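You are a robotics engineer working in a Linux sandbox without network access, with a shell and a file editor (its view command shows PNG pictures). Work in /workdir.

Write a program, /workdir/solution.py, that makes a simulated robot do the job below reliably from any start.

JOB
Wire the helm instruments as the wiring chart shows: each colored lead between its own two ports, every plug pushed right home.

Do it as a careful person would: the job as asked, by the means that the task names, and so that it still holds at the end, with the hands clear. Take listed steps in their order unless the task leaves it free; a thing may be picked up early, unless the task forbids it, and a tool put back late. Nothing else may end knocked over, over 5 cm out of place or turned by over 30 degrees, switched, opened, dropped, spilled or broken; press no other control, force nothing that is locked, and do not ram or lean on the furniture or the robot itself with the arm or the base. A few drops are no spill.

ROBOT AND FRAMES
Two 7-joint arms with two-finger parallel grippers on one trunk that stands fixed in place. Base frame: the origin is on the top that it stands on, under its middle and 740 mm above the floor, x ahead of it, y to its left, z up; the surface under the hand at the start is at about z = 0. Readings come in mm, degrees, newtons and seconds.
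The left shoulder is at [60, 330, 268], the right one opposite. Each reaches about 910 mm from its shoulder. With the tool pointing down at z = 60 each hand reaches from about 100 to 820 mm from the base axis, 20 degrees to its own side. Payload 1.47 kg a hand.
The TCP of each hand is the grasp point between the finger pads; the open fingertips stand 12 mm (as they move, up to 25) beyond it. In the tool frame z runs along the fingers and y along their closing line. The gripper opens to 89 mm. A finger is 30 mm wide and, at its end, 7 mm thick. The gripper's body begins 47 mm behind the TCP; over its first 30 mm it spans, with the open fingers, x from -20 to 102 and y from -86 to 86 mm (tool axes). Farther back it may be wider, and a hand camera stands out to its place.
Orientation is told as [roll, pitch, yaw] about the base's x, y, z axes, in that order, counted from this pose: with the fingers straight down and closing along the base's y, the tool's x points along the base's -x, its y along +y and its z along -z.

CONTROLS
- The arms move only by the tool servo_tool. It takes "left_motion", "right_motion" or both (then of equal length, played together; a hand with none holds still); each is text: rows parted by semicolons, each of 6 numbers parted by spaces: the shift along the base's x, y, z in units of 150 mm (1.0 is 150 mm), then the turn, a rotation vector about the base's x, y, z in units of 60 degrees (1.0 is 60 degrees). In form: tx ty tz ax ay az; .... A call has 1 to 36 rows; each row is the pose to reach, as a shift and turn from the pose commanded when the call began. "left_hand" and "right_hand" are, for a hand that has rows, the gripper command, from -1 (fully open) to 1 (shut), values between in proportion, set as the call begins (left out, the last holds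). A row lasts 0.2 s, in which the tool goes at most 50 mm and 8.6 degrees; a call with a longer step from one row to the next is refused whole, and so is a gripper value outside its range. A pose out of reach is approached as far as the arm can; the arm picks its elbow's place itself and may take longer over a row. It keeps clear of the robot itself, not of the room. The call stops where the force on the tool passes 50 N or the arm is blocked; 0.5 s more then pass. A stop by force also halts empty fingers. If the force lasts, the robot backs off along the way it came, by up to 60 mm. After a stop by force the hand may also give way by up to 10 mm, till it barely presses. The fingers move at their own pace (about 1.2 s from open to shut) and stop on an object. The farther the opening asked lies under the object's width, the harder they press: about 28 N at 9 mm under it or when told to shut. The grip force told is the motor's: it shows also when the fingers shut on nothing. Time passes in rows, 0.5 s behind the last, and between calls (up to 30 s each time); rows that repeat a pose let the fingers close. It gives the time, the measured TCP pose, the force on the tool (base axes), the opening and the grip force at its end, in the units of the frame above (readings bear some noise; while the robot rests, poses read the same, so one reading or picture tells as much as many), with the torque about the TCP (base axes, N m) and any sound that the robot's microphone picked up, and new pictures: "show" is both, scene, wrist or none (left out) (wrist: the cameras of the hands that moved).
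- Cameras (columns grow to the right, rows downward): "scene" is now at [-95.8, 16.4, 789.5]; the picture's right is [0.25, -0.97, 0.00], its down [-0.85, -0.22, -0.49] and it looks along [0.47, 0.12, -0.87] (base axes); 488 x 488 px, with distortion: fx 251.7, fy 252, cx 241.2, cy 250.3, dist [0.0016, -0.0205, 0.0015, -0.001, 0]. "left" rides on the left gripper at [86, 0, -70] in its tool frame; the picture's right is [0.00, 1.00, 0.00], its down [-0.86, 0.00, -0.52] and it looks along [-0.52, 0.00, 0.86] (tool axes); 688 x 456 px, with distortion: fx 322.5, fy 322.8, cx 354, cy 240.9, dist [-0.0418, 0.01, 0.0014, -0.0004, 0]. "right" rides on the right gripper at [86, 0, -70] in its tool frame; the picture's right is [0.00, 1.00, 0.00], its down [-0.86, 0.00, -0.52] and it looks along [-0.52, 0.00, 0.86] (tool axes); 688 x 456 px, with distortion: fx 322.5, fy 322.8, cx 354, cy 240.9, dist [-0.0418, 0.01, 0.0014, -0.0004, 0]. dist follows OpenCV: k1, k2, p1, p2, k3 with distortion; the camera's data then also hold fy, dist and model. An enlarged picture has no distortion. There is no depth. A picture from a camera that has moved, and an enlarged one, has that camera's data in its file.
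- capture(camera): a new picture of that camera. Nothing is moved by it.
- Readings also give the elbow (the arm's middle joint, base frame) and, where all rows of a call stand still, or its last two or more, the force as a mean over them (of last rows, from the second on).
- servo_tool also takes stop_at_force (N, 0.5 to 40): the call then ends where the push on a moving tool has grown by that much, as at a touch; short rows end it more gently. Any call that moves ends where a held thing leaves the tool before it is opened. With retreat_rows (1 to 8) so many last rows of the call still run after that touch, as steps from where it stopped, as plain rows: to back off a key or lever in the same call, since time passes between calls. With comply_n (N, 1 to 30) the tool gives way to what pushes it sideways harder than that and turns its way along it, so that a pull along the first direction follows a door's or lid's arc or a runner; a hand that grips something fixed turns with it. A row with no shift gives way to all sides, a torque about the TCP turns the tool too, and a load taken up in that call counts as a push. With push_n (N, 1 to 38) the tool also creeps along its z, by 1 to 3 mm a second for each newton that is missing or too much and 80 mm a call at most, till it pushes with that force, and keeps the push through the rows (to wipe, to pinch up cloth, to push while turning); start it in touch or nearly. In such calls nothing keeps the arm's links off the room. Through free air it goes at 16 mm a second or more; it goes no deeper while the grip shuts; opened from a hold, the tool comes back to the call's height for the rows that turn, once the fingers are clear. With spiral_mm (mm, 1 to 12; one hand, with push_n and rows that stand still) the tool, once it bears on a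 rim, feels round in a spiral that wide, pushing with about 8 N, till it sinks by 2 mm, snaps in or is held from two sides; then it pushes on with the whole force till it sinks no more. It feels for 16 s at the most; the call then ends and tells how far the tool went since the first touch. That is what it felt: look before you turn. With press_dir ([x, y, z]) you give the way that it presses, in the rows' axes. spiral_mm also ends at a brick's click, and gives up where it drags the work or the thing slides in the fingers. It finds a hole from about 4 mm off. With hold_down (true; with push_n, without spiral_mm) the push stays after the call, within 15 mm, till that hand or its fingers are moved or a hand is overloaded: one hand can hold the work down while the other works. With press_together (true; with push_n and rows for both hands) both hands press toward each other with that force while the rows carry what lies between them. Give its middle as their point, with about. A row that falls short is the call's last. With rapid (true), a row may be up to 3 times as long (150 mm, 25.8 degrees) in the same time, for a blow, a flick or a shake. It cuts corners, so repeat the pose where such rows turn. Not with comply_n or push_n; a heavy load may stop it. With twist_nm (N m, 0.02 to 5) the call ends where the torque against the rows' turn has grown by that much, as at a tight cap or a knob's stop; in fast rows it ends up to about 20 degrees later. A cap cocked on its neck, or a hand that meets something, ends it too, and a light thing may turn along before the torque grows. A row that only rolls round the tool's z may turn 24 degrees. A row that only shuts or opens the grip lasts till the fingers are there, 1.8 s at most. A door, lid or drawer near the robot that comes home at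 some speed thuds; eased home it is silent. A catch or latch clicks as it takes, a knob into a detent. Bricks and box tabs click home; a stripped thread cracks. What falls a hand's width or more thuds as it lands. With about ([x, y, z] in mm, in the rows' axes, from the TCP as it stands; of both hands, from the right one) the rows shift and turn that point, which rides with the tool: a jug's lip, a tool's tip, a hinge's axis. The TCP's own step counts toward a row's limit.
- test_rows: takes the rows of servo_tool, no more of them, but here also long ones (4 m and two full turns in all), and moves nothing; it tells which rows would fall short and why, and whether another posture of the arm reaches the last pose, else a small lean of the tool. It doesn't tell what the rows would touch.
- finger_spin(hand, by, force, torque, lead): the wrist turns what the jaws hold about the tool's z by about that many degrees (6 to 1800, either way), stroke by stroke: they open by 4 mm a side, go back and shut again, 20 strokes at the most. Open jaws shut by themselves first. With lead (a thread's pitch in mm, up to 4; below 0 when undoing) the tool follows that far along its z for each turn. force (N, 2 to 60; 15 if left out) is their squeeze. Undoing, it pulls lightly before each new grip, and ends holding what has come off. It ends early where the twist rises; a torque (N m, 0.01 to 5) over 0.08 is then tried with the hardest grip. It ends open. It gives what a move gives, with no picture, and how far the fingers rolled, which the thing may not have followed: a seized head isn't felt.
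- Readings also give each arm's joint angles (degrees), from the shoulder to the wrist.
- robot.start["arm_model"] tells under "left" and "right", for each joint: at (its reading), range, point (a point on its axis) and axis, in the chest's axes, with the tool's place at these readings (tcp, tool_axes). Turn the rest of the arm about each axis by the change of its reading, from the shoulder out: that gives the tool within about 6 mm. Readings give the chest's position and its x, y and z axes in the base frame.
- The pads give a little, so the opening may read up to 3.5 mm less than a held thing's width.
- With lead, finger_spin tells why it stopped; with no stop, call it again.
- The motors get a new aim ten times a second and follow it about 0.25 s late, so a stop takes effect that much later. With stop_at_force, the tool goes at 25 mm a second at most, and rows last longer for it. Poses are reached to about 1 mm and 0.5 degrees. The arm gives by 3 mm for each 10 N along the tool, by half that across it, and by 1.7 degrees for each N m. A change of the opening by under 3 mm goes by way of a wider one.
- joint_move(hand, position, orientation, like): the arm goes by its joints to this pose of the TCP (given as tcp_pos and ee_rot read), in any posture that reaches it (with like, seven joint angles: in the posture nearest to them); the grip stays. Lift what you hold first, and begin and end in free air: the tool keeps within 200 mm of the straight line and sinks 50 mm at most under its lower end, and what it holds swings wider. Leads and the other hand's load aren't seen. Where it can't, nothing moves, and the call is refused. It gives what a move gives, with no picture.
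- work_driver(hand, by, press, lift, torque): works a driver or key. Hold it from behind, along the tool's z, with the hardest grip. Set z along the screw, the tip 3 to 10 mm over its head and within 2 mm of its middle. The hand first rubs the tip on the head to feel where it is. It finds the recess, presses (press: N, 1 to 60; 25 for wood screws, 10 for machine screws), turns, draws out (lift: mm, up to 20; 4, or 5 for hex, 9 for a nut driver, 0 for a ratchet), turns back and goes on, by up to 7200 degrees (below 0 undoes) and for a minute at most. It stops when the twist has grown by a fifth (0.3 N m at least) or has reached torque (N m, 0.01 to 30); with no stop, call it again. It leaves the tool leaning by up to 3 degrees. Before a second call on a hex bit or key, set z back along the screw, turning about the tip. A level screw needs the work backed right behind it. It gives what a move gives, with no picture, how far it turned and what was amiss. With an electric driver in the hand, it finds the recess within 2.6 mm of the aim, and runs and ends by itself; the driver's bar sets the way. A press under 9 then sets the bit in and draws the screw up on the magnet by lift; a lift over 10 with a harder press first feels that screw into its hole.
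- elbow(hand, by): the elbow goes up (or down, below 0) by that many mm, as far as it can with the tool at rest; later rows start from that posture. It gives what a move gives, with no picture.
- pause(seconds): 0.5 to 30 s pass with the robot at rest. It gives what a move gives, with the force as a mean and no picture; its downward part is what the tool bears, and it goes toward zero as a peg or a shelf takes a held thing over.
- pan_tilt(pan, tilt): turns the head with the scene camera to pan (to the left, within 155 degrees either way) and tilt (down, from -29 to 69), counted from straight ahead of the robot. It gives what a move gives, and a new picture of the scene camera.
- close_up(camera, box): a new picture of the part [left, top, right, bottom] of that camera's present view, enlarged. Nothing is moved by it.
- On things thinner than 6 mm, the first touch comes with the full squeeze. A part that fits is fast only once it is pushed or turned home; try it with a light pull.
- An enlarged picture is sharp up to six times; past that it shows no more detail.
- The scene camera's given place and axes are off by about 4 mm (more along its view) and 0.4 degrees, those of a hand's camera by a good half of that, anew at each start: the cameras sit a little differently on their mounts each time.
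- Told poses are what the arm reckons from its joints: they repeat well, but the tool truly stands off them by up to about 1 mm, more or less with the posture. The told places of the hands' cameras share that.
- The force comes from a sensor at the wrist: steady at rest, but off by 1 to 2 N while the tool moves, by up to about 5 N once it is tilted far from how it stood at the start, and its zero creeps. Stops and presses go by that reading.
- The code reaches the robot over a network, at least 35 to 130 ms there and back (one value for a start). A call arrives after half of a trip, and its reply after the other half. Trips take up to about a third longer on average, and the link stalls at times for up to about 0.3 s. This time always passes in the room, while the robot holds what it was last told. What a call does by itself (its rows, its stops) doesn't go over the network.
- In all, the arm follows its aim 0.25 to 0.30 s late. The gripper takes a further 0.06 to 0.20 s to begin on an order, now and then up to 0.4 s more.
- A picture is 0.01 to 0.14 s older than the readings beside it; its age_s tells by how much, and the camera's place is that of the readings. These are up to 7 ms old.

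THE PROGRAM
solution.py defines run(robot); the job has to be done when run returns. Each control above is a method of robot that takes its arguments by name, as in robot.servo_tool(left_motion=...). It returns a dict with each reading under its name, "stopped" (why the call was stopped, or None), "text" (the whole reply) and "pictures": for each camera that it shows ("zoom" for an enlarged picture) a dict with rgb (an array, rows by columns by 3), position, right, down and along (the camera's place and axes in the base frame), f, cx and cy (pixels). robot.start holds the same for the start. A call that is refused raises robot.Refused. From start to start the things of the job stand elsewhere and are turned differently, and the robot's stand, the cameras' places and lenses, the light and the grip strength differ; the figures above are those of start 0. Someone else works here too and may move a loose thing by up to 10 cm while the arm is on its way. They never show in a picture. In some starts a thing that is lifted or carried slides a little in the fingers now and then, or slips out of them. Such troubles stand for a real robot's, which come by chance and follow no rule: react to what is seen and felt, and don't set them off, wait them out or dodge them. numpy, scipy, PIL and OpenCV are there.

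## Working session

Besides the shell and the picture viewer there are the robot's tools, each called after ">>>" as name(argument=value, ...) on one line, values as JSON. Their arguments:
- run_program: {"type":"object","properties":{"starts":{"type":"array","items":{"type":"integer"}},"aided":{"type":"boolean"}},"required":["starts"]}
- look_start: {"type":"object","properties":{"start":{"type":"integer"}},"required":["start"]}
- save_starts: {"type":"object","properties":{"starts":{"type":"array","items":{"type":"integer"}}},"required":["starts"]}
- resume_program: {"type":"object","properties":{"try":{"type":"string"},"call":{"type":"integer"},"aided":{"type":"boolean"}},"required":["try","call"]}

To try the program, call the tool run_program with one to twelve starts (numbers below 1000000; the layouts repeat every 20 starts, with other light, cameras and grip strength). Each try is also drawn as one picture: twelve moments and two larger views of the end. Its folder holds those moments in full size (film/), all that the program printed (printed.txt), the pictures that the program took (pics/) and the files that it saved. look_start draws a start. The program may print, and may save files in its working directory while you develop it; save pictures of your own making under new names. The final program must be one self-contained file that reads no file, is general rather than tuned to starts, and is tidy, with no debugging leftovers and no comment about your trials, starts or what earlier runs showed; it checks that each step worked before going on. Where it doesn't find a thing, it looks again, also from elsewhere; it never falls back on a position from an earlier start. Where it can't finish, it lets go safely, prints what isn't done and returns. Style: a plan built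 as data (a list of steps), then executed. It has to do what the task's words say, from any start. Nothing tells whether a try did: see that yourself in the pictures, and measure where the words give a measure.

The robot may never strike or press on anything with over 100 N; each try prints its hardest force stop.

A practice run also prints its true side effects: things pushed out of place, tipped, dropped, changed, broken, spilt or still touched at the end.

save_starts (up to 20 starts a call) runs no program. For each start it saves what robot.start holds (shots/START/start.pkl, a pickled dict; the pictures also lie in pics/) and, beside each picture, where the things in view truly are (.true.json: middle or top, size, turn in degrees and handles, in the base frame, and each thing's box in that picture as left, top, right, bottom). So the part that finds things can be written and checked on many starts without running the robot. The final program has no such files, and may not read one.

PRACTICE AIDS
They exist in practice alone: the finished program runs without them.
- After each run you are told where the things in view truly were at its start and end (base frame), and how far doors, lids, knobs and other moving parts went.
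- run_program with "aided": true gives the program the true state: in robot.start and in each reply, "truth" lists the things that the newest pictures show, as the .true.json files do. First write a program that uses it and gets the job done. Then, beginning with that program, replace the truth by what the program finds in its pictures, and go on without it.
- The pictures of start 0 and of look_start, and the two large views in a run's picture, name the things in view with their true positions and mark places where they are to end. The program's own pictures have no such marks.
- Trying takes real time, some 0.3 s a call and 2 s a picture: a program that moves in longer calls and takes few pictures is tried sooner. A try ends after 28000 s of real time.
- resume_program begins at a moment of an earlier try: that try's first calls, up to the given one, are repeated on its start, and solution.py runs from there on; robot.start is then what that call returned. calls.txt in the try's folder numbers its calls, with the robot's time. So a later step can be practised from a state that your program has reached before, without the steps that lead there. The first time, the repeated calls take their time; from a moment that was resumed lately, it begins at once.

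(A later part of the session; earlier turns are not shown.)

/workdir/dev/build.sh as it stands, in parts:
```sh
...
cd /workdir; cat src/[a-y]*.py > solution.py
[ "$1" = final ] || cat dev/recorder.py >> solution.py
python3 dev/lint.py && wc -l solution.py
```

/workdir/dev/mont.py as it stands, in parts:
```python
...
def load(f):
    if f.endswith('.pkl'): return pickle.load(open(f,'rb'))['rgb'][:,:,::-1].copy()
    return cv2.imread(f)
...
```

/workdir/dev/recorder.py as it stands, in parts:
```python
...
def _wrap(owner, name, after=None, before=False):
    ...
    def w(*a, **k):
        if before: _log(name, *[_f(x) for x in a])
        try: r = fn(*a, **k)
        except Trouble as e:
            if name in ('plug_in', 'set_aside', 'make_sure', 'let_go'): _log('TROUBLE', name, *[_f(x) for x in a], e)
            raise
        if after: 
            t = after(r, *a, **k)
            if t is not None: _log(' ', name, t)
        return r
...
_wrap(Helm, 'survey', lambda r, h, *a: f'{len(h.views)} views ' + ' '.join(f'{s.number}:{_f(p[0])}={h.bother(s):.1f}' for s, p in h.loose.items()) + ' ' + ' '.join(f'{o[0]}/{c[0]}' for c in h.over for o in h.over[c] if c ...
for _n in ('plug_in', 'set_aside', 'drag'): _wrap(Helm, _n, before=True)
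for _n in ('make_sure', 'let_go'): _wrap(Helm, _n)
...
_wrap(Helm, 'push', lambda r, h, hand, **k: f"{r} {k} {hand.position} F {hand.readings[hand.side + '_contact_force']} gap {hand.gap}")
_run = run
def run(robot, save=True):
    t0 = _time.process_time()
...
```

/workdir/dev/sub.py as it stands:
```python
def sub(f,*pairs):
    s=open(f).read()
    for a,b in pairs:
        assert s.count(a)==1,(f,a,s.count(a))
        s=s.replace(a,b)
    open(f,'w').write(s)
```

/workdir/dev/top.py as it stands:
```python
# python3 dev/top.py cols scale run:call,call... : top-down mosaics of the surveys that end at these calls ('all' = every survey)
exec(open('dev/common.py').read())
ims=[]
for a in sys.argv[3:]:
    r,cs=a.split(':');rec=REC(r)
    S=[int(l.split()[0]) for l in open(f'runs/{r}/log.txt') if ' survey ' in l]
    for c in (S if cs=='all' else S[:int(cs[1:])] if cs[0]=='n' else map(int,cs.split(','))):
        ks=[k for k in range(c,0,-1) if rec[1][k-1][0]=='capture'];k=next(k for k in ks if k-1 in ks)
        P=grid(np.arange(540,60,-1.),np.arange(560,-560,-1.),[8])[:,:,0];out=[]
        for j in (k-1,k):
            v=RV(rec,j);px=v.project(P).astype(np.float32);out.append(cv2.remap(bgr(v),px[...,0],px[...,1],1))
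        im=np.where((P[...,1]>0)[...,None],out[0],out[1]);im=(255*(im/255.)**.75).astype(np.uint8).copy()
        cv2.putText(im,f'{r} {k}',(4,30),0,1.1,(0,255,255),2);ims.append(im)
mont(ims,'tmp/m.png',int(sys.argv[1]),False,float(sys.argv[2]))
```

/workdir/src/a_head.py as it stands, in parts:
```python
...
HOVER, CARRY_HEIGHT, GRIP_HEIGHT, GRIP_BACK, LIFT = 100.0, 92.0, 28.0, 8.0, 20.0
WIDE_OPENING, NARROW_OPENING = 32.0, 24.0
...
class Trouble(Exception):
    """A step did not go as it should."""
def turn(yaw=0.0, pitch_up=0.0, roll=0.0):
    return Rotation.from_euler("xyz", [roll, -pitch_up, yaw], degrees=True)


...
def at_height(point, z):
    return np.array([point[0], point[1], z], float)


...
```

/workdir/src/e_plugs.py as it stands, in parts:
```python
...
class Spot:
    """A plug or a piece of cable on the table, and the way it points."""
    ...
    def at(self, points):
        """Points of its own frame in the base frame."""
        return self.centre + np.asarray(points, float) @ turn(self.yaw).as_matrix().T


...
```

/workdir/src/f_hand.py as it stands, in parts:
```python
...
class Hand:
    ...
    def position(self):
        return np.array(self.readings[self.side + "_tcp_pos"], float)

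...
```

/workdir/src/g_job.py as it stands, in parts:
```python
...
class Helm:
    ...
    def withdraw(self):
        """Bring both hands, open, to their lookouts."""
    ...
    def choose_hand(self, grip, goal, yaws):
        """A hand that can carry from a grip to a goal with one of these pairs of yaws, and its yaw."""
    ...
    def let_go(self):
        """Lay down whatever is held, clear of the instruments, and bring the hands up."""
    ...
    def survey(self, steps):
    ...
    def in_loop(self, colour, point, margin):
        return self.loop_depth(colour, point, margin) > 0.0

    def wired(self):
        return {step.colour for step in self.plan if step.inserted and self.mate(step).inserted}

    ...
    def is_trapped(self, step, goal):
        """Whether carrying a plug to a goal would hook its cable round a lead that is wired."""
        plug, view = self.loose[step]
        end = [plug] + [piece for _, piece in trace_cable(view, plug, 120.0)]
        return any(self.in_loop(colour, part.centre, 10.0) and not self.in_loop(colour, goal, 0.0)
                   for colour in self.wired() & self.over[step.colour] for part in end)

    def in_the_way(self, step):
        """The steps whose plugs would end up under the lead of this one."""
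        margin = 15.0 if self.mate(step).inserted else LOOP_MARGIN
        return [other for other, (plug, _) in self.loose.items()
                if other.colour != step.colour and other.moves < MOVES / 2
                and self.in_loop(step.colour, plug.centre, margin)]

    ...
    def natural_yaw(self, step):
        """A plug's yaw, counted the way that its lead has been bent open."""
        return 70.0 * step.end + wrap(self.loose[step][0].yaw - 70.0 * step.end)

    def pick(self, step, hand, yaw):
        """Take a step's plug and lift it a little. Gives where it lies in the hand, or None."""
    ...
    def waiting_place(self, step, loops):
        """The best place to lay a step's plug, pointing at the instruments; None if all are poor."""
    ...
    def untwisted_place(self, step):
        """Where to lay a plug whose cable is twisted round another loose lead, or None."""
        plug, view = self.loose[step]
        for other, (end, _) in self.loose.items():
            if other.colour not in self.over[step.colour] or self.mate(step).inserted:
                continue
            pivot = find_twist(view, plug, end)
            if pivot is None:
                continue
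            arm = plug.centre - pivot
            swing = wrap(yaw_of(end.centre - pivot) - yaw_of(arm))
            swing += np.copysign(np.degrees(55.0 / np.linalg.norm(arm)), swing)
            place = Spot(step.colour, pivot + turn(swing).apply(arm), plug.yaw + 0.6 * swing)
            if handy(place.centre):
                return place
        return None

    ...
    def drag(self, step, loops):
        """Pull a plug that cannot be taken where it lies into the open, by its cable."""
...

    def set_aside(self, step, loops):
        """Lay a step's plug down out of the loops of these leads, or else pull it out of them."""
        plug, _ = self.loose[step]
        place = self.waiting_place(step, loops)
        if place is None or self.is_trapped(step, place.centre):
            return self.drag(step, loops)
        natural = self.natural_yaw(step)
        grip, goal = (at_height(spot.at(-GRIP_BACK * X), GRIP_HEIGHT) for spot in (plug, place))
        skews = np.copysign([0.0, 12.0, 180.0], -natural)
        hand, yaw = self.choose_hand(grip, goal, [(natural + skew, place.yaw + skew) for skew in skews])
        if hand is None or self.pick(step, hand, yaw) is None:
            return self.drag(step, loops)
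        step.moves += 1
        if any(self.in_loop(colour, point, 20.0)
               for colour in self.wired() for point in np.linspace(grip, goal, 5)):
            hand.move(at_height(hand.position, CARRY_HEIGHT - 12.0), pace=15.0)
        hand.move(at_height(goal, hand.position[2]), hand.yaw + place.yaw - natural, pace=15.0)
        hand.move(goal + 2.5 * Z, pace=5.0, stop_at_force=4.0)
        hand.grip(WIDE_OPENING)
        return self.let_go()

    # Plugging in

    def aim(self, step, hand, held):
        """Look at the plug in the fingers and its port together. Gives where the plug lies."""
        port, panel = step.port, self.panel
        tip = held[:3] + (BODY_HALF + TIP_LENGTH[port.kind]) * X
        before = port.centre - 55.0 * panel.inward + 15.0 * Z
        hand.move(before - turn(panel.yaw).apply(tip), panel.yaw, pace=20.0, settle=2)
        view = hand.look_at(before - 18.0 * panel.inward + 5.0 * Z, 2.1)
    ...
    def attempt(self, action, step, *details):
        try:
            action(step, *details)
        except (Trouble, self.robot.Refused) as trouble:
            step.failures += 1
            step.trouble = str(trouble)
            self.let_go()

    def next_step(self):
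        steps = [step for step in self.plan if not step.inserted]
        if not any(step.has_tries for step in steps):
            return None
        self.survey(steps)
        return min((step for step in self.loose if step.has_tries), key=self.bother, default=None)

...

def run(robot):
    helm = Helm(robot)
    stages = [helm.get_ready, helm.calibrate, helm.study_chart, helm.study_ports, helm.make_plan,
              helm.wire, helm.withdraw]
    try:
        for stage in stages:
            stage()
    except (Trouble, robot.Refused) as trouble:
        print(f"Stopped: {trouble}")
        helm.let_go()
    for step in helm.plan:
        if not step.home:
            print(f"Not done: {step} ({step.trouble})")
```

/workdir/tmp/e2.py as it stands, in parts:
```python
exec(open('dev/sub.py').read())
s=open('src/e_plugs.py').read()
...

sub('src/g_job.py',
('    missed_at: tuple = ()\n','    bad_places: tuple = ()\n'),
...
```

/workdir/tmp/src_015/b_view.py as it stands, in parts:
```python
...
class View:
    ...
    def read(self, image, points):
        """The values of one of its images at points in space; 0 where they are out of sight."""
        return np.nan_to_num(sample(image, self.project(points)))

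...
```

View /workdir/tmp/m.png

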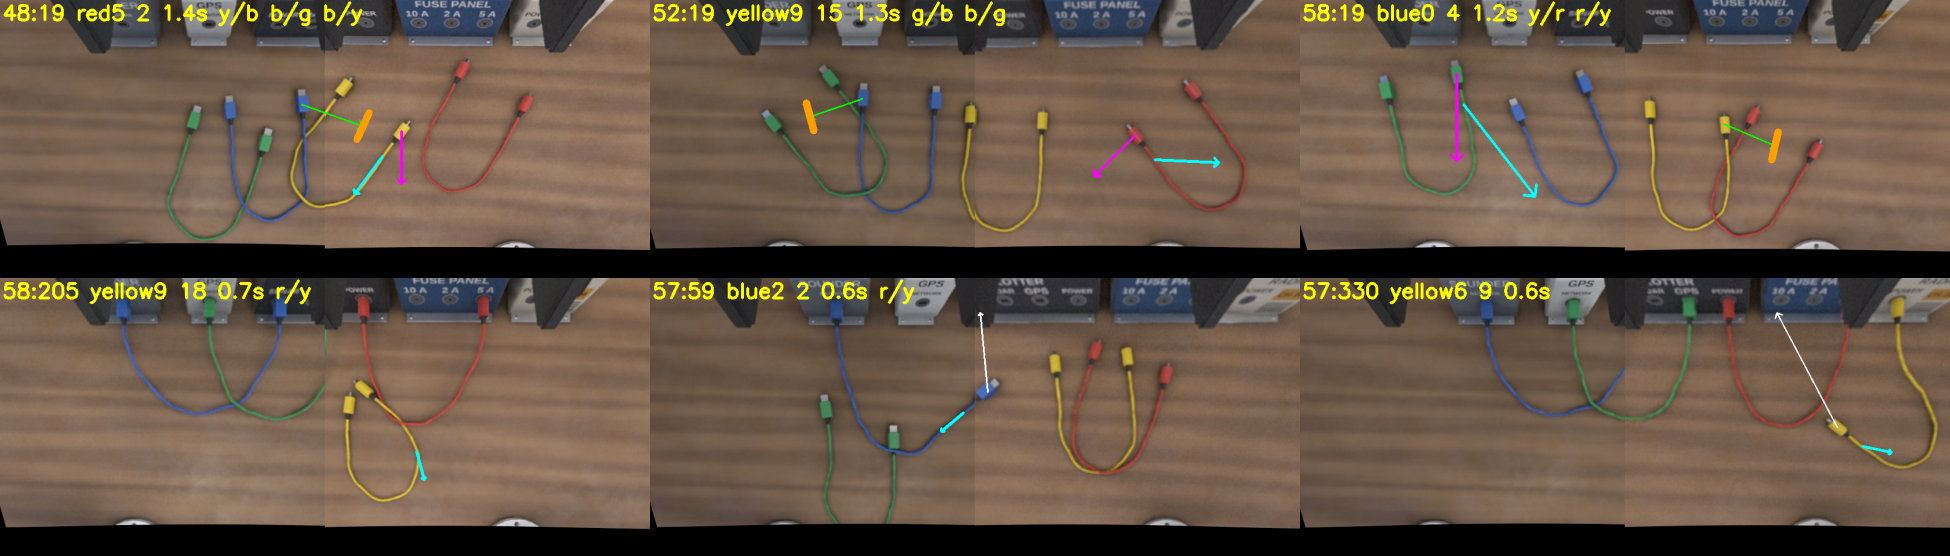

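```bash
cd /workdir && cat > tmp/e3.py <<'E'
exec(open('dev/sub.py').read())
s=open('src/g_job.py').read()
a=s.index('    def set_aside(');b=s.index('    # Plugging in')
s=s[:a]+'''    def relay(self, step, place, high):
        """Take a step's plug and lay it down at a place. Gives whether it could be taken."""
        plug, _ = self.loose[step]
        natural, swing = self.natural_yaw(step), place.yaw - self.natural_yaw(step)
        grip, goal = (at_height(spot.at(-GRIP_BACK * X), GRIP_HEIGHT) for spot in (plug, place))
        yaws = natural + np.copysign([0.0, 12.0, 180.0], -natural)
        hand, yaw = self.choose_hand(grip, goal, [(yaw, yaw + swing) for yaw in yaws])
        if hand is None or self.pick(step, hand, yaw) is None:
            return False
        step.moves += 1
        if high:
            hand.move(at_height(hand.position, CARRY_HEIGHT - 12.0), pace=15.0)
        hand.move(at_height(goal, hand.position[2]), hand.yaw + swing, pace=15.0)
        hand.move(goal + 2.5 * Z, pace=5.0, stop_at_force=4.0)
        hand.grip(WIDE_OPENING)
        self.let_go()
        return True

    def untwist(self, step, place):
        """Lift a plug over the lead that its cable is twisted round."""
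        if not self.relay(step, place, high=True):
            raise Trouble("its cable is twisted round another lead")

    def set_aside(self, step, loops):
        """Lay a step's plug down out of the loops of these leads, or else pull it out of them."""
        place = self.waiting_place(step, loops)
        if place and not self.is_trapped(step, place.centre):
            way = np.linspace(self.loose[step][0].centre, place.centre, 5)
            high = any(self.in_loop(colour, at, 15.0) for colour in self.wired() for at in way)
            if self.relay(step, place, high):
                return
        self.drag(step, loops)

'''+s[b:]
a=s.index('    def next_step(');b=s.index('def run(robot)')
s=s[:a]+'''    def next_move(self):
        """What to do next, as (action, step, details); None if nothing more can be done."""
        steps = [step for step in self.plan if not step.inserted]
        if not any(step.has_tries for step in steps):
            return None
        self.survey(steps)
        for step in self.loose:
            place = step.moves + step.failures < 3 and self.untwisted_place(step)
            if place:
                return self.untwist, step, place
        step = min((step for step in self.loose if step.has_tries), key=self.bother, default=None)
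        if step is None:
            return None
        loops = self.wired() | {step.colour}
        for other in sorted(self.in_the_way(step), key=self.hindrance):
            if self.waiting_place(other, loops):
                return self.set_aside, other, loops
        return self.plug_in, step

    def check_plugs(self):
        for hand in self.hands:
            self.withdraw()
            for step in sorted(self.plan, key=lambda step: step.number):
                if step.inserted and step.hand is hand:
                    self.attempt(self.make_sure, step)
            hand.heard_pop = False

    def wire(self):
        for _ in range(3):
            for move in iter(self.next_move, None):
                self.attempt(*move)
                if any(hand.heard_pop for hand in self.hands):
                    self.check_plugs()
            self.check_plugs()
            if all(step.home for step in self.plan):
                return


'''+s[b:]
open('src/g_job.py','w').write(s)
sub('src/g_job.py',("place = Spot(step.colour, pivot + turn(swing).apply(arm), plug.yaw + 0.6 * swing)","""place = Spot(step.colour, pivot + turn(swing).apply(arm),
                         self.natural_yaw(step) + 0.6 * swing)"""))
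sub('dev/recorder.py',("('plug_in', 'set_aside', 'drag'): _wrap","('plug_in', 'set_aside', 'drag', 'untwist'): _wrap"),("('plug_in', 'set_aside', 'make_sure', 'let_go')","('plug_in', 'set_aside', 'make_sure', 'let_go', 'untwist')"),("_run = run\n","_wrap(Hand, 'unwind', lambda r, h: h.side if len(_CALLS) > 5 else None)\n_run = run\n"))
E
python3 tmp/e3.py && dev/build.sh && cat dev/sum.py
```

```text
1441 solution.py
# python3 dev/sum.py 011 : short summary per run
import sys,glob,re
for d in sorted(glob.glob(f'runs/{sys.argv[1]}*'),key=lambda d:int(d.split('start')[1])):
    try:L=open(d+'/log.txt').read().splitlines()
    except FileNotFoundError: continue
    o=[]
    for l in L:
        m=re.match(r'\s*(\d+)\s+\d+ (plug_in|set_aside|drag)\s+<(\w)\D*(\d)>',l)
        if m:o.append({'plug_in':'','set_aside':'a:','drag':'D:'}[m[2]]+m[3]+m[4])
        elif 'TROUBLE' in l:o.append('[!%s %s]'%(l.split()[0],l.split('>')[-1].split('}')[-1].replace('the ','').split('hand):')[-1].strip()[:32]))
        elif 'heard' in l or 'REFUSED' in l:o.append('[%s %s]'%(l.split()[0],' '.join(l.split()[2:])[:40]))
        elif 'push False' in l:o.append('[%s nosnap]'%l.split()[0])
        elif 'its limit' in l:o.append('[%s FORCE]'%l.split()[0])
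    outs=[l.split()[4] for l in L if 'stand_out' in l][-8:]
    print(d[5:],' '.join(o),'| out',' '.join(x[:-1] for x in outs))
```

>>> run_program(starts=[48,52,58,57,68,72,78,71,70,75,76,62])

```text
start 48: the program ran to its end; ended at 474 s after 320 calls; force stops 0; side effects: none; picture: runs/016_start48/film.png
truly, at the start (base frame, mm): blue lead middle [236.0, 93.0, 5.0]; blue plug middle [352.0, 164.0, 8.0], turned -86.0 degrees; blue plug middle [362.0, 40.0, 8.0], turned -85.0 degrees; green lead middle [200.0, 202.0, 3.0]; green plug middle [335.0, 226.0, 8.0], turned -107.0 degrees; green plug middle [296.0, 104.0, 8.0], turned -105.0 degrees; red lead middle [284.0, -233.0, 3.0]; red plug middle [418.0, -234.0, 8.0], turned -118.0 degrees; red plug middle [361.0, -344.0, 8.0], turned -118.0 degrees; yellow lead middle [255.0, -10.0, 5.0]; yellow plug middle [388.0, -31.0, 8.0], turned -127.0 degrees; yellow plug middle [313.0, -131.0, 8.0], turned -127.0 degrees
truly, at the end (base frame, mm): blue lead middle [360.0, 213.0, 21.0]; blue plug middle [467.0, 335.0, 42.0], turned -90.0 degrees; blue plug middle [466.0, 90.0, 43.0], turned -90.0 degrees; green lead middle [356.0, 89.0, 21.0]; green plug middle [467.0, 200.0, 42.0], turned -90.0 degrees; green plug middle [467.0, -20.0, 42.0], turned -90.0 degrees; red lead middle [352.0, -173.0, 21.0]; red plug middle [465.0, -80.0, 42.0], turned -90.0 degrees; red plug middle [465.0, -267.0, 42.0], turned -90.0 degrees; yellow lead middle [352.0, -255.0, 21.0]; yellow plug middle [465.0, -163.0, 43.0], turned -89.0 degrees; yellow plug middle [465.0, -345.0, 42.0], turned -90.0 degrees; wiring chart middle [691.0, 348.0, 186.0], turned -93.0 degrees
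t 474 cpu 47 troubles 0

start 52: the program ran to its end; ended at 707 s after 462 calls; force stops 0; side effects: none; picture: runs/016_start52/film.png
truly, at the start (base frame, mm): blue lead middle [248.0, 137.0, 3.0]; blue plug middle [372.0, 194.0, 8.0], turned -92.0 degrees; blue plug middle [367.0, 70.0, 8.0], turned -92.0 degrees; green lead middle [272.0, 225.0, 5.0]; green plug middle [329.0, 348.0, 8.0], turned -52.0 degrees; green plug middle [405.0, 251.0, 8.0], turned -52.0 degrees; red lead middle [252.0, -397.0, 3.0]; red plug middle [309.0, -275.0, 8.0], turned -52.0 degrees; red plug middle [384.0, -374.0, 8.0], turned -52.0 degrees; yellow lead middle [219.0, -44.0, 3.0]; yellow plug middle [342.0, 10.0, 8.0], turned -94.0 degrees; yellow plug middle [334.0, -114.0, 8.0], turned -94.0 degrees
truly, at the end (base frame, mm): blue lead middle [387.0, 211.0, 24.0]; blue plug middle [467.0, 90.0, 42.0], turned -90.0 degrees; blue plug middle [467.0, 335.0, 43.0], turned -89.0 degrees; green lead middle [322.0, 64.0, 14.0]; green plug middle [366.0, 237.0, 9.0], turned -31.0 degrees; green plug middle [467.0, -20.0, 43.0], turned -90.0 degrees; red lead middle [352.0, -172.0, 22.0]; red plug middle [465.0, -80.0, 42.0], turned -90.0 degrees; red plug middle [465.0, -267.0, 42.0], turned -90.0 degrees; yellow lead middle [352.0, -254.0, 20.0]; yellow plug middle [465.0, -163.0, 42.0], turned -90.0 degrees; yellow plug middle [465.0, -345.0, 42.0], turned -90.0 degrees; wiring chart middle [681.0, 309.0, 186.0], turned -92.0 degrees
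Not done: green plug into port 2 from the left (the left arm does not reach there)
t 707 cpu 76 troubles 8

start 58: the program ran to its end; ended at 532 s after 396 calls; force stops 0; side effects: none; picture: runs/016_start58/film.png
truly, at the start (base frame, mm): blue lead middle [259.0, 82.0, 3.0]; blue plug middle [346.0, 186.0, 8.0], turned -67.0 degrees; blue plug middle [395.0, 72.0, 8.0], turned -67.0 degrees; green lead middle [279.0, 325.0, 3.0]; green plug middle [384.0, 411.0, 8.0], turned -78.0 degrees; green plug middle [411.0, 289.0, 8.0], turned -78.0 degrees; red lead middle [204.0, -215.0, 4.0]; red plug middle [338.0, -221.0, 8.0], turned -119.0 degrees; red plug middle [278.0, -328.0, 8.0], turned -120.0 degrees; yellow lead middle [217.0, -110.0, 4.0]; yellow plug middle [349.0, -45.0, 8.0], turned -87.0 degrees; yellow plug middle [322.0, -173.0, 8.0], turned -85.0 degrees; wiring chart middle [694.0, 295.0, 186.0], turned -87.0 degrees
truly, at the end (base frame, mm): blue lead middle [360.0, 212.0, 20.0]; blue plug middle [467.0, 335.0, 42.0], turned -90.0 degrees; blue plug middle [467.0, 90.0, 42.0], turned -90.0 degrees; green lead middle [356.0, 89.0, 21.0]; green plug middle [467.0, 200.0, 42.0], turned -90.0 degrees; green plug middle [467.0, -20.0, 42.0], turned -90.0 degrees; red lead middle [352.0, -176.0, 20.0]; red plug middle [465.0, -80.0, 42.0], turned -90.0 degrees; red plug middle [465.0, -267.0, 42.0], turned -90.0 degrees; yellow lead middle [352.0, -255.0, 22.0]; yellow plug middle [465.0, -163.0, 42.0], turned -90.0 degrees; yellow plug middle [465.0, -345.0, 42.0], turned -90.0 degrees; wiring chart middle [694.0, 295.0, 186.0], turned -87.0 degrees
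t 532 cpu 55 troubles 4

start 57: the program ran to its end; ended at 567 s after 410 calls; force stops 0; side effects: none; picture: runs/016_start57/film.png
truly, at the start (base frame, mm): blue lead middle [234.0, -28.0, 3.0]; blue plug middle [341.0, 55.0, 8.0], turned -79.0 degrees; blue plug middle [364.0, -67.0, 8.0], turned -79.0 degrees; green lead middle [214.0, 169.0, 3.0]; green plug middle [318.0, 258.0, 8.0], turned -77.0 degrees; green plug middle [347.0, 137.0, 8.0], turned -77.0 degrees; red lead middle [278.0, -232.0, 5.0]; red plug middle [413.0, -207.0, 8.0], turned -108.0 degrees; red plug middle [371.0, -328.0, 8.0], turned -104.0 degrees; yellow lead middle [278.0, -212.0, 3.0]; yellow plug middle [391.0, -139.0, 8.0], turned -84.0 degrees; yellow plug middle [402.0, -263.0, 8.0], turned -83.0 degrees; wiring chart middle [684.0, 155.0, 186.0], turned -92.0 degrees
truly, at the end (base frame, mm): blue lead middle [358.0, 114.0, 20.0]; blue plug middle [466.0, 234.0, 42.0], turned -86.0 degrees; blue plug middle [466.0, -9.0, 42.0], turned -94.0 degrees; green lead middle [356.0, -10.0, 21.0]; green plug middle [467.0, 100.0, 42.0], turned -90.0 degrees; green plug middle [467.0, -120.0, 42.0], turned -90.0 degrees; red lead middle [353.0, -269.0, 21.0]; red plug middle [465.0, -180.0, 42.0], turned -90.0 degrees; red plug middle [465.0, -367.0, 42.0], turned -90.0 degrees; yellow lead middle [352.0, -355.0, 22.0]; yellow plug middle [465.0, -263.0, 43.0], turned -90.0 degrees; yellow plug middle [465.0, -445.0, 42.0], turned -90.0 degrees; wiring chart middle [684.0, 155.0, 186.0], turned -92.0 degrees
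t 567 cpu 50 troubles 1

start 68: the program ran to its end; ended at 441 s after 319 calls; force stops 0; side effects: none; picture: runs/016_start68/film.png
truly, at the start (base frame, mm): blue lead middle [236.0, 93.0, 5.0]; blue plug middle [352.0, 164.0, 8.0], turned -86.0 degrees; blue plug middle [362.0, 40.0, 8.0], turned -85.0 degrees; green lead middle [200.0, 202.0, 3.0]; green plug middle [335.0, 226.0, 8.0], turned -107.0 degrees; green plug middle [296.0, 104.0, 8.0], turned -105.0 degrees; red lead middle [284.0, -233.0, 3.0]; red plug middle [418.0, -234.0, 8.0], turned -118.0 degrees; red plug middle [361.0, -344.0, 8.0], turned -118.0 degrees; yellow lead middle [255.0, -10.0, 5.0]; yellow plug middle [388.0, -31.0, 8.0], turned -127.0 degrees; yellow plug middle [313.0, -131.0, 8.0], turned -127.0 degrees
truly, at the end (base frame, mm): blue lead middle [360.0, 213.0, 21.0]; blue plug middle [467.0, 335.0, 42.0], turned -90.0 degrees; blue plug middle [467.0, 90.0, 43.0], turned -90.0 degrees; green lead middle [356.0, 89.0, 21.0]; green plug middle [467.0, 200.0, 42.0], turned -90.0 degrees; green plug middle [467.0, -20.0, 42.0], turned -90.0 degrees; red lead middle [352.0, -173.0, 21.0]; red plug middle [465.0, -80.0, 42.0], turned -90.0 degrees; red plug middle [465.0, -267.0, 42.0], turned -90.0 degrees; yellow lead middle [352.0, -255.0, 21.0]; yellow plug middle [465.0, -163.0, 43.0], turned -89.0 degrees; yellow plug middle [465.0, -345.0, 42.0], turned -90.0 degrees; wiring chart middle [691.0, 348.0, 186.0], turned -93.0 degrees
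t 441 cpu 48 troubles 0

start 72: the program ran to its end; ended at 580 s after 401 calls; force stops 0; side effects: none; picture: runs/016_start72/film.png
truly, at the start (base frame, mm): blue lead middle [248.0, 137.0, 3.0]; blue plug middle [372.0, 194.0, 8.0], turned -92.0 degrees; blue plug middle [367.0, 70.0, 8.0], turned -92.0 degrees; green lead middle [272.0, 225.0, 5.0]; green plug middle [329.0, 348.0, 8.0], turned -52.0 degrees; green plug middle [405.0, 251.0, 8.0], turned -52.0 degrees; red lead middle [252.0, -397.0, 3.0]; red plug middle [309.0, -275.0, 8.0], turned -52.0 degrees; red plug middle [384.0, -374.0, 8.0], turned -52.0 degrees; yellow lead middle [219.0, -44.0, 3.0]; yellow plug middle [342.0, 10.0, 8.0], turned -94.0 degrees; yellow plug middle [334.0, -114.0, 8.0], turned -94.0 degrees; wiring chart middle [681.0, 309.0, 186.0], turned -92.0 degrees
truly, at the end (base frame, mm): blue lead middle [384.0, 211.0, 31.0]; blue plug middle [467.0, 90.0, 42.0], turned -90.0 degrees; blue plug middle [467.0, 335.0, 42.0], turned -90.0 degrees; green lead middle [356.0, 90.0, 20.0]; green plug middle [466.0, 200.0, 43.0], turned -90.0 degrees; green plug middle [467.0, -20.0, 42.0], turned -90.0 degrees; red lead middle [352.0, -173.0, 21.0]; red plug middle [465.0, -80.0, 42.0], turned -90.0 degrees; red plug middle [465.0, -267.0, 42.0], turned -90.0 degrees; yellow lead middle [352.0, -255.0, 21.0]; yellow plug middle [465.0, -163.0, 42.0], turned -90.0 degrees; yellow plug middle [465.0, -345.0, 42.0], turned -90.0 degrees; wiring chart middle [681.0, 309.0, 186.0], turned -92.0 degrees
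Not done: yellow plug into port 7 from the left (the left arm does not reach there)
t 580 cpu 55 troubles 3

start 78: the program ran to its end; ended at 374 s after 280 calls; force stops 0; side effects: none; picture: runs/016_start78/film.png
truly, at the start (base frame, mm): blue lead middle [259.0, 82.0, 3.0]; blue plug middle [346.0, 186.0, 8.0], turned -67.0 degrees; blue plug middle [395.0, 72.0, 8.0], turned -67.0 degrees; green lead middle [279.0, 325.0, 3.0]; green plug middle [384.0, 411.0, 8.0], turned -78.0 degrees; green plug middle [411.0, 290.0, 8.0], turned -78.0 degrees; red lead middle [204.0, -215.0, 4.0]; red plug middle [338.0, -221.0, 8.0], turned -119.0 degrees; red plug middle [278.0, -328.0, 8.0], turned -120.0 degrees; yellow lead middle [217.0, -110.0, 4.0]; yellow plug middle [349.0, -45.0, 8.0], turned -87.0 degrees; yellow plug middle [322.0, -173.0, 8.0], turned -85.0 degrees
truly, at the end (base frame, mm): blue lead middle [360.0, 213.0, 20.0]; blue plug middle [467.0, 335.0, 42.0], turned -90.0 degrees; blue plug middle [467.0, 90.0, 42.0], turned -90.0 degrees; green lead middle [356.0, 90.0, 21.0]; green plug middle [467.0, 200.0, 43.0], turned -90.0 degrees; green plug middle [467.0, -20.0, 42.0], turned -90.0 degrees; red lead middle [352.0, -173.0, 21.0]; red plug middle [465.0, -80.0, 42.0], turned -90.0 degrees; red plug middle [465.0, -267.0, 42.0], turned -90.0 degrees; yellow lead middle [352.0, -255.0, 21.0]; yellow plug middle [465.0, -163.0, 42.0], turned -90.0 degrees; yellow plug middle [465.0, -345.0, 42.0], turned -90.0 degrees; wiring chart middle [694.0, 296.0, 186.0], turned -87.0 degrees
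t 374 cpu 35 troubles 0

start 71: the program ran to its end; ended at 473 s after 336 calls; force stops 0; side effects: none; picture: runs/016_start71/film.png
truly, at the start (base frame, mm): blue lead middle [274.0, 7.0, 5.0]; blue plug middle [349.0, 123.0, 8.0], turned -57.0 degrees; blue plug middle [407.0, 14.0, 8.0], turned -62.0 degrees; green lead middle [267.0, 288.0, 3.0]; green plug middle [389.0, 348.0, 8.0], turned -91.0 degrees; green plug middle [388.0, 224.0, 8.0], turned -91.0 degrees; red lead middle [205.0, -229.0, 3.0]; red plug middle [339.0, -213.0, 8.0], turned -111.0 degrees; red plug middle [295.0, -329.0, 8.0], turned -111.0 degrees; yellow lead middle [250.0, -19.0, 3.0]; yellow plug middle [362.0, 62.0, 8.0], turned -76.0 degrees; yellow plug middle [374.0, -61.0, 8.0], turned -82.0 degrees
truly, at the end (base frame, mm): blue lead middle [360.0, 213.0, 20.0]; blue plug middle [467.0, 335.0, 42.0], turned -90.0 degrees; blue plug middle [467.0, 90.0, 42.0], turned -90.0 degrees; green lead middle [356.0, 89.0, 21.0]; green plug middle [467.0, 200.0, 42.0], turned -90.0 degrees; green plug middle [467.0, -20.0, 42.0], turned -90.0 degrees; red lead middle [352.0, -173.0, 21.0]; red plug middle [465.0, -80.0, 42.0], turned -90.0 degrees; red plug middle [465.0, -267.0, 42.0], turned -90.0 degrees; yellow lead middle [352.0, -255.0, 21.0]; yellow plug middle [465.0, -163.0, 42.0], turned -90.0 degrees; yellow plug middle [465.0, -345.0, 42.0], turned -90.0 degrees; wiring chart middle [676.0, 400.0, 186.0], turned -89.0 degrees
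t 473 cpu 52 troubles 0

start 70: the program ran to its end; ended at 434 s after 297 calls; force stops 0; side effects: none; picture: runs/016_start70/film.png
truly, at the start (base frame, mm): blue lead middle [230.0, 137.0, 3.0]; blue plug middle [366.0, 137.0, 8.0], turned -117.0 degrees; blue plug middle [310.0, 26.0, 8.0], turned -117.0 degrees; green lead middle [284.0, 366.0, 3.0]; green plug middle [418.0, 347.0, 8.0], turned -125.0 degrees; green plug middle [347.0, 246.0, 8.0], turned -125.0 degrees; red lead middle [266.0, -183.0, 5.0]; red plug middle [390.0, -126.0, 8.0], turned -91.0 degrees; red plug middle [382.0, -250.0, 8.0], turned -94.0 degrees; yellow lead middle [246.0, -125.0, 3.0]; yellow plug middle [370.0, -76.0, 8.0], turned -96.0 degrees; yellow plug middle [359.0, -200.0, 8.0], turned -97.0 degrees
truly, at the end (base frame, mm): blue lead middle [360.0, 213.0, 20.0]; blue plug middle [467.0, 335.0, 42.0], turned -90.0 degrees; blue plug middle [467.0, 90.0, 42.0], turned -90.0 degrees; green lead middle [356.0, 90.0, 21.0]; green plug middle [467.0, 200.0, 42.0], turned -90.0 degrees; green plug middle [467.0, -20.0, 42.0], turned -90.0 degrees; red lead middle [352.0, -173.0, 21.0]; red plug middle [465.0, -80.0, 42.0], turned -90.0 degrees; red plug middle [465.0, -267.0, 42.0], turned -90.0 degrees; yellow lead middle [352.0, -254.0, 21.0]; yellow plug middle [465.0, -163.0, 42.0], turned -90.0 degrees; yellow plug middle [465.0, -345.0, 42.0], turned -90.0 degrees; wiring chart middle [676.0, 274.0, 186.0], turned -91.0 degrees
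t 434 cpu 41 troubles 0

start 75: the program ran to its end; ended at 487 s after 354 calls; force stops 0; side effects: none; picture: runs/016_start75/film.png
truly, at the start (base frame, mm): blue lead middle [233.0, -7.0, 3.0]; blue plug middle [291.0, 104.0, 8.0], turned -59.0 degrees; blue plug middle [378.0, 12.0, 8.0], turned -58.0 degrees; green lead middle [253.0, 363.0, 3.0]; green plug middle [358.0, 449.0, 8.0], turned -78.0 degrees; green plug middle [384.0, 328.0, 8.0], turned -78.0 degrees; red lead middle [263.0, -227.0, 3.0]; red plug middle [342.0, -118.0, 8.0], turned -63.0 degrees; red plug middle [397.0, -229.0, 8.0], turned -63.0 degrees; yellow lead middle [235.0, -29.0, 5.0]; yellow plug middle [328.0, 69.0, 8.0], turned -71.0 degrees; yellow plug middle [367.0, -49.0, 8.0], turned -71.0 degrees
truly, at the end (base frame, mm): blue lead middle [360.0, 313.0, 20.0]; blue plug middle [467.0, 435.0, 42.0], turned -90.0 degrees; blue plug middle [467.0, 190.0, 42.0], turned -90.0 degrees; green lead middle [356.0, 190.0, 21.0]; green plug middle [467.0, 300.0, 42.0], turned -90.0 degrees; green plug middle [467.0, 80.0, 42.0], turned -90.0 degrees; red lead middle [352.0, -73.0, 21.0]; red plug middle [465.0, 20.0, 42.0], turned -90.0 degrees; red plug middle [465.0, -167.0, 42.0], turned -90.0 degrees; yellow lead middle [352.0, -154.0, 21.0]; yellow plug middle [465.0, -63.0, 42.0], turned -90.0 degrees; yellow plug middle [465.0, -245.0, 42.0], turned -90.0 degrees
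t 487 cpu 48 troubles 0

start 76: the program ran to its end; ended at 399 s after 281 calls; force stops 0; side effects: none; picture: runs/016_start76/film.png
truly, at the start (base frame, mm): blue lead middle [246.0, -20.0, 3.0]; blue plug middle [337.0, 83.0, 8.0], turned -72.0 degrees; blue plug middle [379.0, -34.0, 8.0], turned -68.0 degrees; green lead middle [263.0, 307.0, 3.0]; green plug middle [376.0, 383.0, 8.0], turned -83.0 degrees; green plug middle [391.0, 260.0, 8.0], turned -83.0 degrees; red lead middle [287.0, -320.0, 3.0]; red plug middle [348.0, -200.0, 8.0], turned -55.0 degrees; red plug middle [420.0, -301.0, 8.0], turned -55.0 degrees; yellow lead middle [224.0, -55.0, 5.0]; yellow plug middle [355.0, 13.0, 8.0], turned -84.0 degrees; yellow plug middle [331.0, -130.0, 8.0], turned -95.0 degrees; wiring chart middle [697.0, 376.0, 186.0], turned -92.0 degrees
truly, at the end (base frame, mm): blue lead middle [360.0, 263.0, 21.0]; blue plug middle [467.0, 385.0, 42.0], turned -90.0 degrees; blue plug middle [467.0, 140.0, 42.0], turned -90.0 degrees; green lead middle [356.0, 141.0, 20.0]; green plug middle [467.0, 250.0, 42.0], turned -90.0 degrees; green plug middle [467.0, 30.0, 42.0], turned -90.0 degrees; red lead middle [352.0, -122.0, 21.0]; red plug middle [465.0, -30.0, 42.0], turned -90.0 degrees; red plug middle [465.0, -217.0, 42.0], turned -90.0 degrees; yellow lead middle [352.0, -203.0, 21.0]; yellow plug middle [465.0, -113.0, 42.0], turned -90.0 degrees; yellow plug middle [465.0, -295.0, 42.0], turned -90.0 degrees
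t 400 cpu 46 troubles 0

start 62: the program ran to its end; ended at 528 s after 384 calls; force stops 0; side effects: none; picture: runs/016_start62/film.png
truly, at the start (base frame, mm): blue lead middle [244.0, 79.0, 5.0]; blue plug middle [363.0, 145.0, 8.0], turned -87.0 degrees; blue plug middle [368.0, 21.0, 8.0], turned -88.0 degrees; green lead middle [281.0, 107.0, 3.0]; green plug middle [393.0, 181.0, 8.0], turned -85.0 degrees; green plug middle [410.0, 58.0, 8.0], turned -84.0 degrees; red lead middle [258.0, -270.0, 3.0]; red plug middle [390.0, -254.0, 8.0], turned -109.0 degrees; red plug middle [350.0, -370.0, 8.0], turned -111.0 degrees; yellow lead middle [268.0, -143.0, 3.0]; yellow plug middle [362.0, -54.0, 8.0], turned -74.0 degrees; yellow plug middle [404.0, -168.0, 8.0], turned -75.0 degrees
truly, at the end (base frame, mm): blue lead middle [360.0, 163.0, 20.0]; blue plug middle [467.0, 285.0, 42.0], turned -90.0 degrees; blue plug middle [467.0, 40.0, 42.0], turned -90.0 degrees; green lead middle [357.0, 39.0, 21.0]; green plug middle [467.0, 150.0, 42.0], turned -90.0 degrees; green plug middle [467.0, -70.0, 42.0], turned -90.0 degrees; red lead middle [352.0, -222.0, 21.0]; red plug middle [465.0, -130.0, 42.0], turned -90.0 degrees; red plug middle [465.0, -317.0, 42.0], turned -90.0 degrees; yellow lead middle [352.0, -305.0, 21.0]; yellow plug middle [465.0, -213.0, 42.0], turned -90.0 degrees; yellow plug middle [465.0, -395.0, 42.0], turned -90.0 degrees; wiring chart middle [675.0, 340.0, 186.0], turned -86.0 degrees
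t 528 cpu 52 troubles 1
```

```bash
cd /workdir && sed -i "s/(plug_in|set_aside|drag)/(plug_in|set_aside|drag|untwist)/; s/'drag':'D:'}/'drag':'D:','untwist':'U:'}/" dev/sum.py && python3 dev/sum.py 016; grep -c unwind runs/016*/log.txt | paste -sd' '; python3 dev/top.py 4 0.44 016_start52:all
```

```text
016_start48 U:b2 a:r5 a:r8 y9 y6 a:g1 b0 b2 r5 r8 g4 g1 D:g1 g1 | out -0.0 -0.0 -0.0 -0.4 0.2 -0.0 -0.1 -0.0
016_start52 U:b0 a:r5 a:r8 y9 y6 a:b2 g4 g1 D:g1 a:b2 g1 [!212 left arm does not reach there] g1 [!221 left arm does not reach there] g1 [!230 left arm does not reach there] g1 [!239 left arm does not reach there] g1 [!248 left arm does not reach there] g1 [!259 left arm does not reach there] g1 [!268 left arm does not reach there] r5 r8 b0 b2 [378 nosnap] [388 nosnap] [397 nosnap] [!400 plug does not go right home] | out -0.1 -0.1 -0.1 0.2 -0.3 -0.1 -0.2 -0.1
016_start57 a:g4 b0 b2 r5 r8 y9 D:y9 [137 heard: pop] [!148 plug came out of its port] [158 nosnap] a:y9 D:y9 r5 D:r5 r5 y9 y6 g4 D:g4 g4 D:g4 g4 g1 | out 0.6 -0.0 0.5 -0.2 -0.2 -0.3 -0.1 -0.1
016_start58 U:y9 a:g4 b0 b2 a:y9 r5 [!127 held thing left tool; commanded ] g4 g1 [!173 held thing left tool; commanded ] g1 r5 [!217 plug does not sit right in finge] r8 r5 [!276 plug does not sit right in finge] r5 y9 y6 [357 nosnap] [366 nosnap] | out 0.0 -0.0 -0.1 -0.1 -0.0 0.1 0.0 0.1
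016_start62 a:y9 r5 r8 a:g1 a:g4 a:g1 b0 b2 y9 y6 g4 D:g4 g4 g1 D:g1 g1 [!353 right arm does not reach there] | out -0.1 0.1 -0.1 -0.1 -0.0 -0.2 -0.0 -0.0
016_start68 U:b2 a:r5 a:r8 y9 y6 a:g1 b0 b2 r5 r8 g4 g1 D:g1 g1 | out -0.0 0.0 0.0 -0.4 -0.2 -0.1 -0.1 0.0
016_start70 a:g1 a:g4 b0 b2 g4 g1 a:y6 r5 r8 y9 D:y9 y9 y6 | out -0.0 0.0 -0.0 -0.1 -0.2 -0.1 -0.1 -0.0
016_start71 a:y9 r5 r8 a:g4 a:g1 b0 b2 D:b2 a:y6 b2 y9 y6 g4 g1 | out -0.0 0.0 -0.0 -0.1 -0.0 0.0 0.0 0.4
016_start72 U:b0 a:r5 a:r8 y9 y6 r5 r8 a:b2 g4 g1 D:g1 a:b2 g1 b0 b2 [!332 left arm does not reach there] [!358 left arm does not reach there] [!384 left arm does not reach there] | out -0.0 -0.1 0.4 -0.0 -0.2 -0.0 -0.0 0.0
016_start75 a:r5 a:r8 y9 y6 a:g4 a:g1 b0 b2 r5 D:r5 r5 r8 g4 D:g4 g4 g1 | out -0.0 0.0 -0.1 -0.0 -0.2 0.0 -0.1 -0.0
016_start76 a:r5 a:r8 y9 y6 a:b0 g4 g1 b0 b2 [208 nosnap] r5 r8 | out 0.0 0.1 -0.0 -0.0 0.1 0.0 0.4 0.1
016_start78 U:y9 a:g4 b0 b2 a:y9 r5 r8 y9 y6 g4 g1 | out -0.1 -0.1 -0.2 -0.1 -0.1 -0.2 -0.1 -0.0
runs/016_start48/log.txt:0 runs/016_start52/log.txt:1 runs/016_start57/log.txt:0 runs/016_start58/log.txt:0 runs/016_start62/log.txt:2 runs/016_start68/log.txt:0 runs/016_start70/log.txt:0 runs/016_start71/log.txt:0 runs/016_start72/log.txt:3 runs/016_start75/log.txt:1 runs/016_start76/log.txt:0 runs/016_start78/log.txt:0
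```

View /workdir/tmp/m.png

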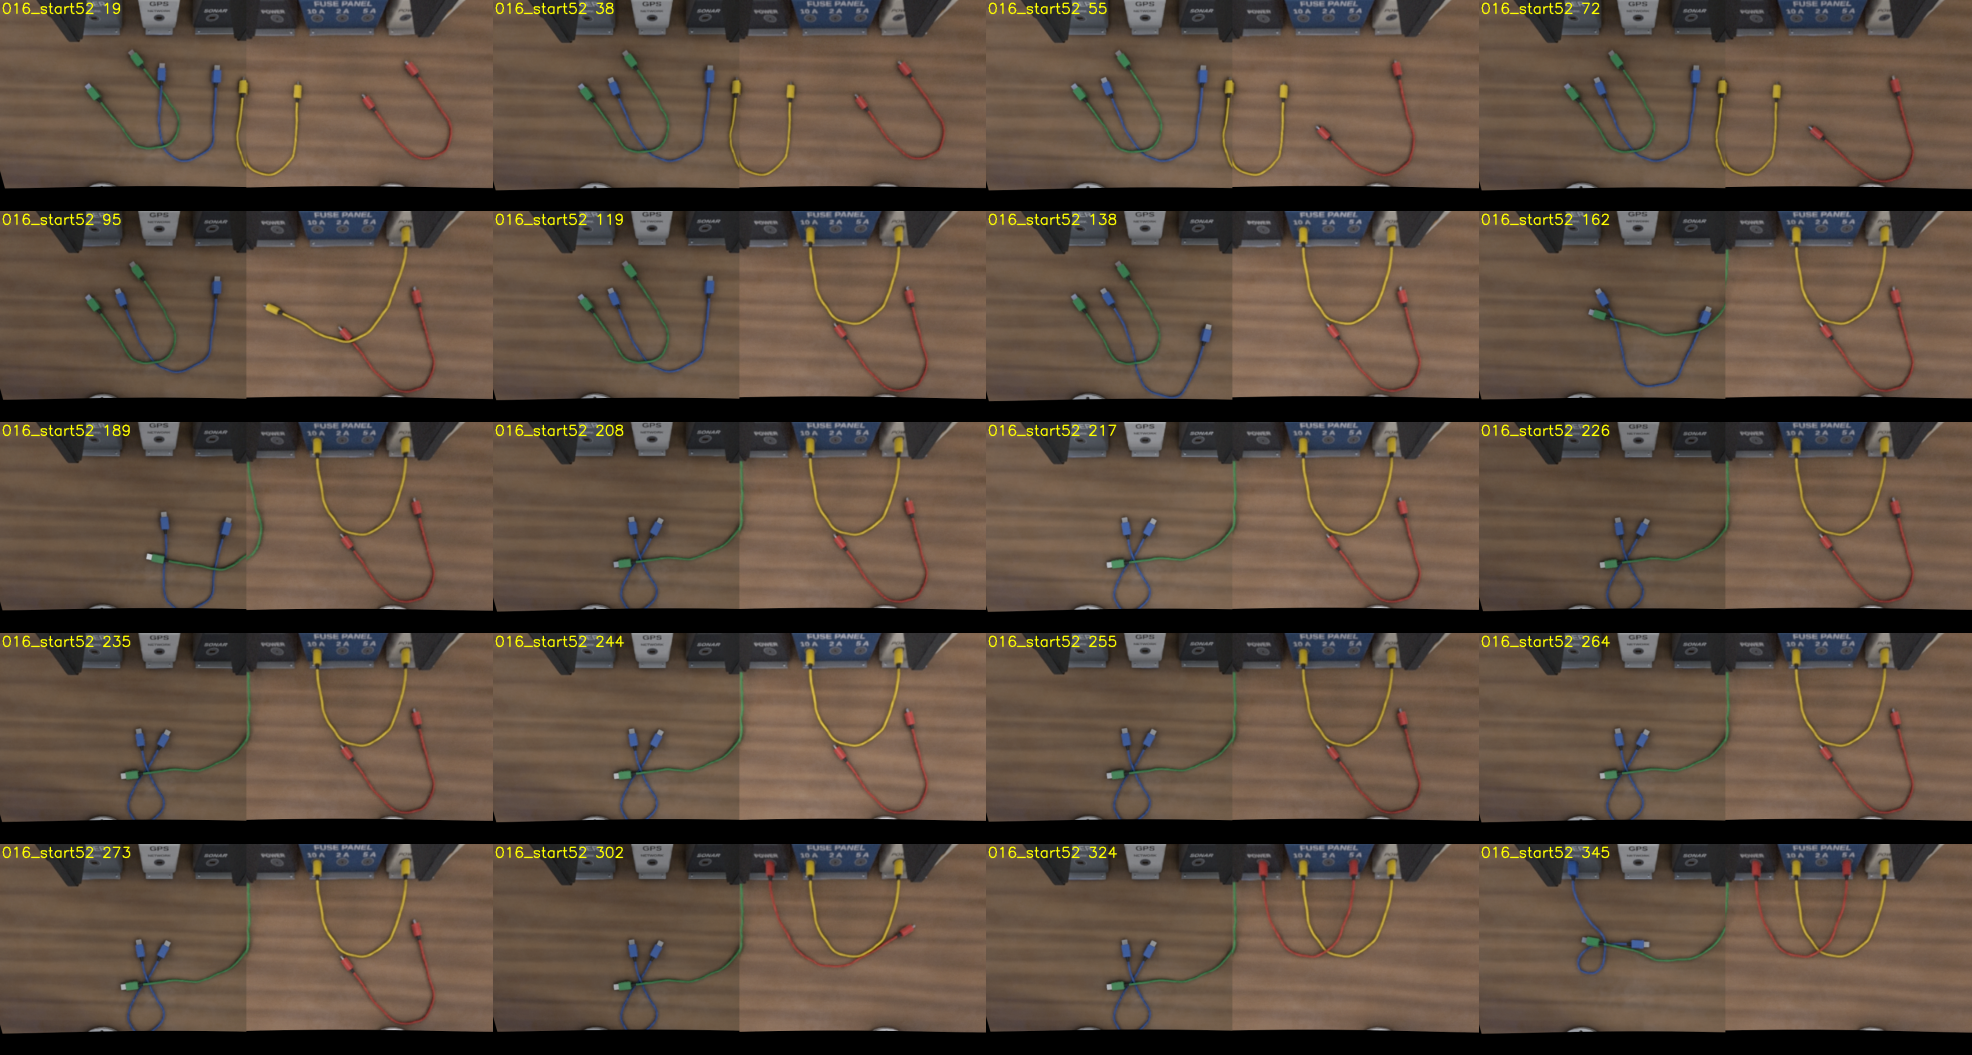

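```bash
cd /workdir && cat > dev/show.py <<'E'
# python3 dev/show.py run hand a-b [t]
import pickle,numpy as np,sys
r,h,ks=sys.argv[1:4];st,calls=pickle.load(open(f'/workdir/runs/{r}/rec.pkl','rb'))
a,b=map(int,ks.split('-'))
for k in range(a,b+1):
    n,a,r=calls[k-1]
    if isinstance(r,dict) and r.get(h+'_tcp_pos'):
        print(k,n[:5],r.get(h+'_tcp_pos'),np.round(r.get(h+'_ee_rot')).astype(int),r.get(h+'_finger_gap'),r.get(h+'_contact_force'),np.round(r.get(h+'_joint angles')).astype(int),r.get('heard') or '',*[l[:260] for l in r['text'].splitlines() if 'reach' in l or 'stopped' in l])
E
python3 dev/show.py 016_start52 left 209-212;python3 dev/show.py 016_start72 left 329-332; python3 dev/show.py 016_start62 right 350-353; grep -A4 '^162' runs/016_start52/log.txt | cut -c1-200;  grep -A9 '^162.*plug_in' runs/016_start52/log.txt | cut -c1-200 | tail -7; python3 dev/top.py 4 0.44 016_start57:all
```

```text
210 servo [221.4, 251.3, 100.1] [ 0  0 98] 88.8 [0.5, 0.1, -0.7] [ 43 -64 -25 181 -25  63 -39] 
212 servo [184.9, 281.5, 152.0] [ 0  0 98] 88.8 [0.3, 0.0, -0.5] [ 42 -90 -20 178 -20  91 -41]  left hand out of reach, approached as far as the arm can: row 3 (row 3: the arm would meet the robot's body; short by 31.0 mm and 0.0 degrees)
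329 servo [450.0, -19.7, 149.8] [0 0 0] 88.7 [-0.3, 0.1, 0.1] [ 167  -29 -117  110  -30   60 -117] 
331 servo [449.9, -19.9, 149.6] [0 0 0] 88.7 [-0.1, -0.3, -0.4] [ 167  -29 -117  110  -30   60 -117] 
332 servo [450.8, -110.1, 150.2] [0 0 0] 88.7 [-0.1, -0.2, -0.3] [176 -67 -93  89 -66  87 -96]  left hand out of reach, approached as far as the arm can: row 4 (row 4: joint 1 at its end (1 is at the shoulder); short by 24.0 mm and 0.0 degrees)
351 servo [449.5, -213.9, 149.4] [0 0 0] 89.0 [-0.1, 0.3, 0.6] [ 131   13 -116  137   16   50 -176] 
353 servo [448.0, -303.5, 149.8] [-1  0 -1] 89.0 [0.5, 0.5, 0.6] [ 175    9 -171  141    1   48 -176]  right hand out of reach, approached as far as the arm can: row 3 (row 3: joint 1, 7 at its end (1 is at the shoulder); short by 14.0 mm and 1.0 degrees)
162   232   survey 2 views 0:b(339,278/30)=27.3 2:b(298,48/-23)=27.5 1:g(304,285/75)=-9.5 5:r(267,-229/37)=5.8 8:r(346,-387/15)=6.2 g/b
162   232 plug_in  <green1>
163   232   choose_hand (left 74.61)
165   239   refind_plug g(304,286/72) 8.0
169   247   stopped: stopped in row 10 (left hand): the force on the tool changed by as much as was asked; the commanded pose now l
170   248   pick None gaps [32.0, 88.4]
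169   247   stopped: stopped in row 10 (left hand): the force on the tool changed by as much as was asked; the commanded pose now l
170   248   pick None gaps [32.0, 88.4]
170   248 drag  <green1> {'yellow'}
175   255   choose_hand (left 78.61)
189   279   survey 2 views 0:b(310,186/7)=24.0 2:b(297,48/-22)=24.8 1:g(230,201/76)=-5.5 5:r(267,-229/37)=5.8 8:r(346,-386/15)=6.2 g/b
189   279 set_aside  <blue2> {'yellow', 'green'}
191   284   choose_hand (left -22.16)
```

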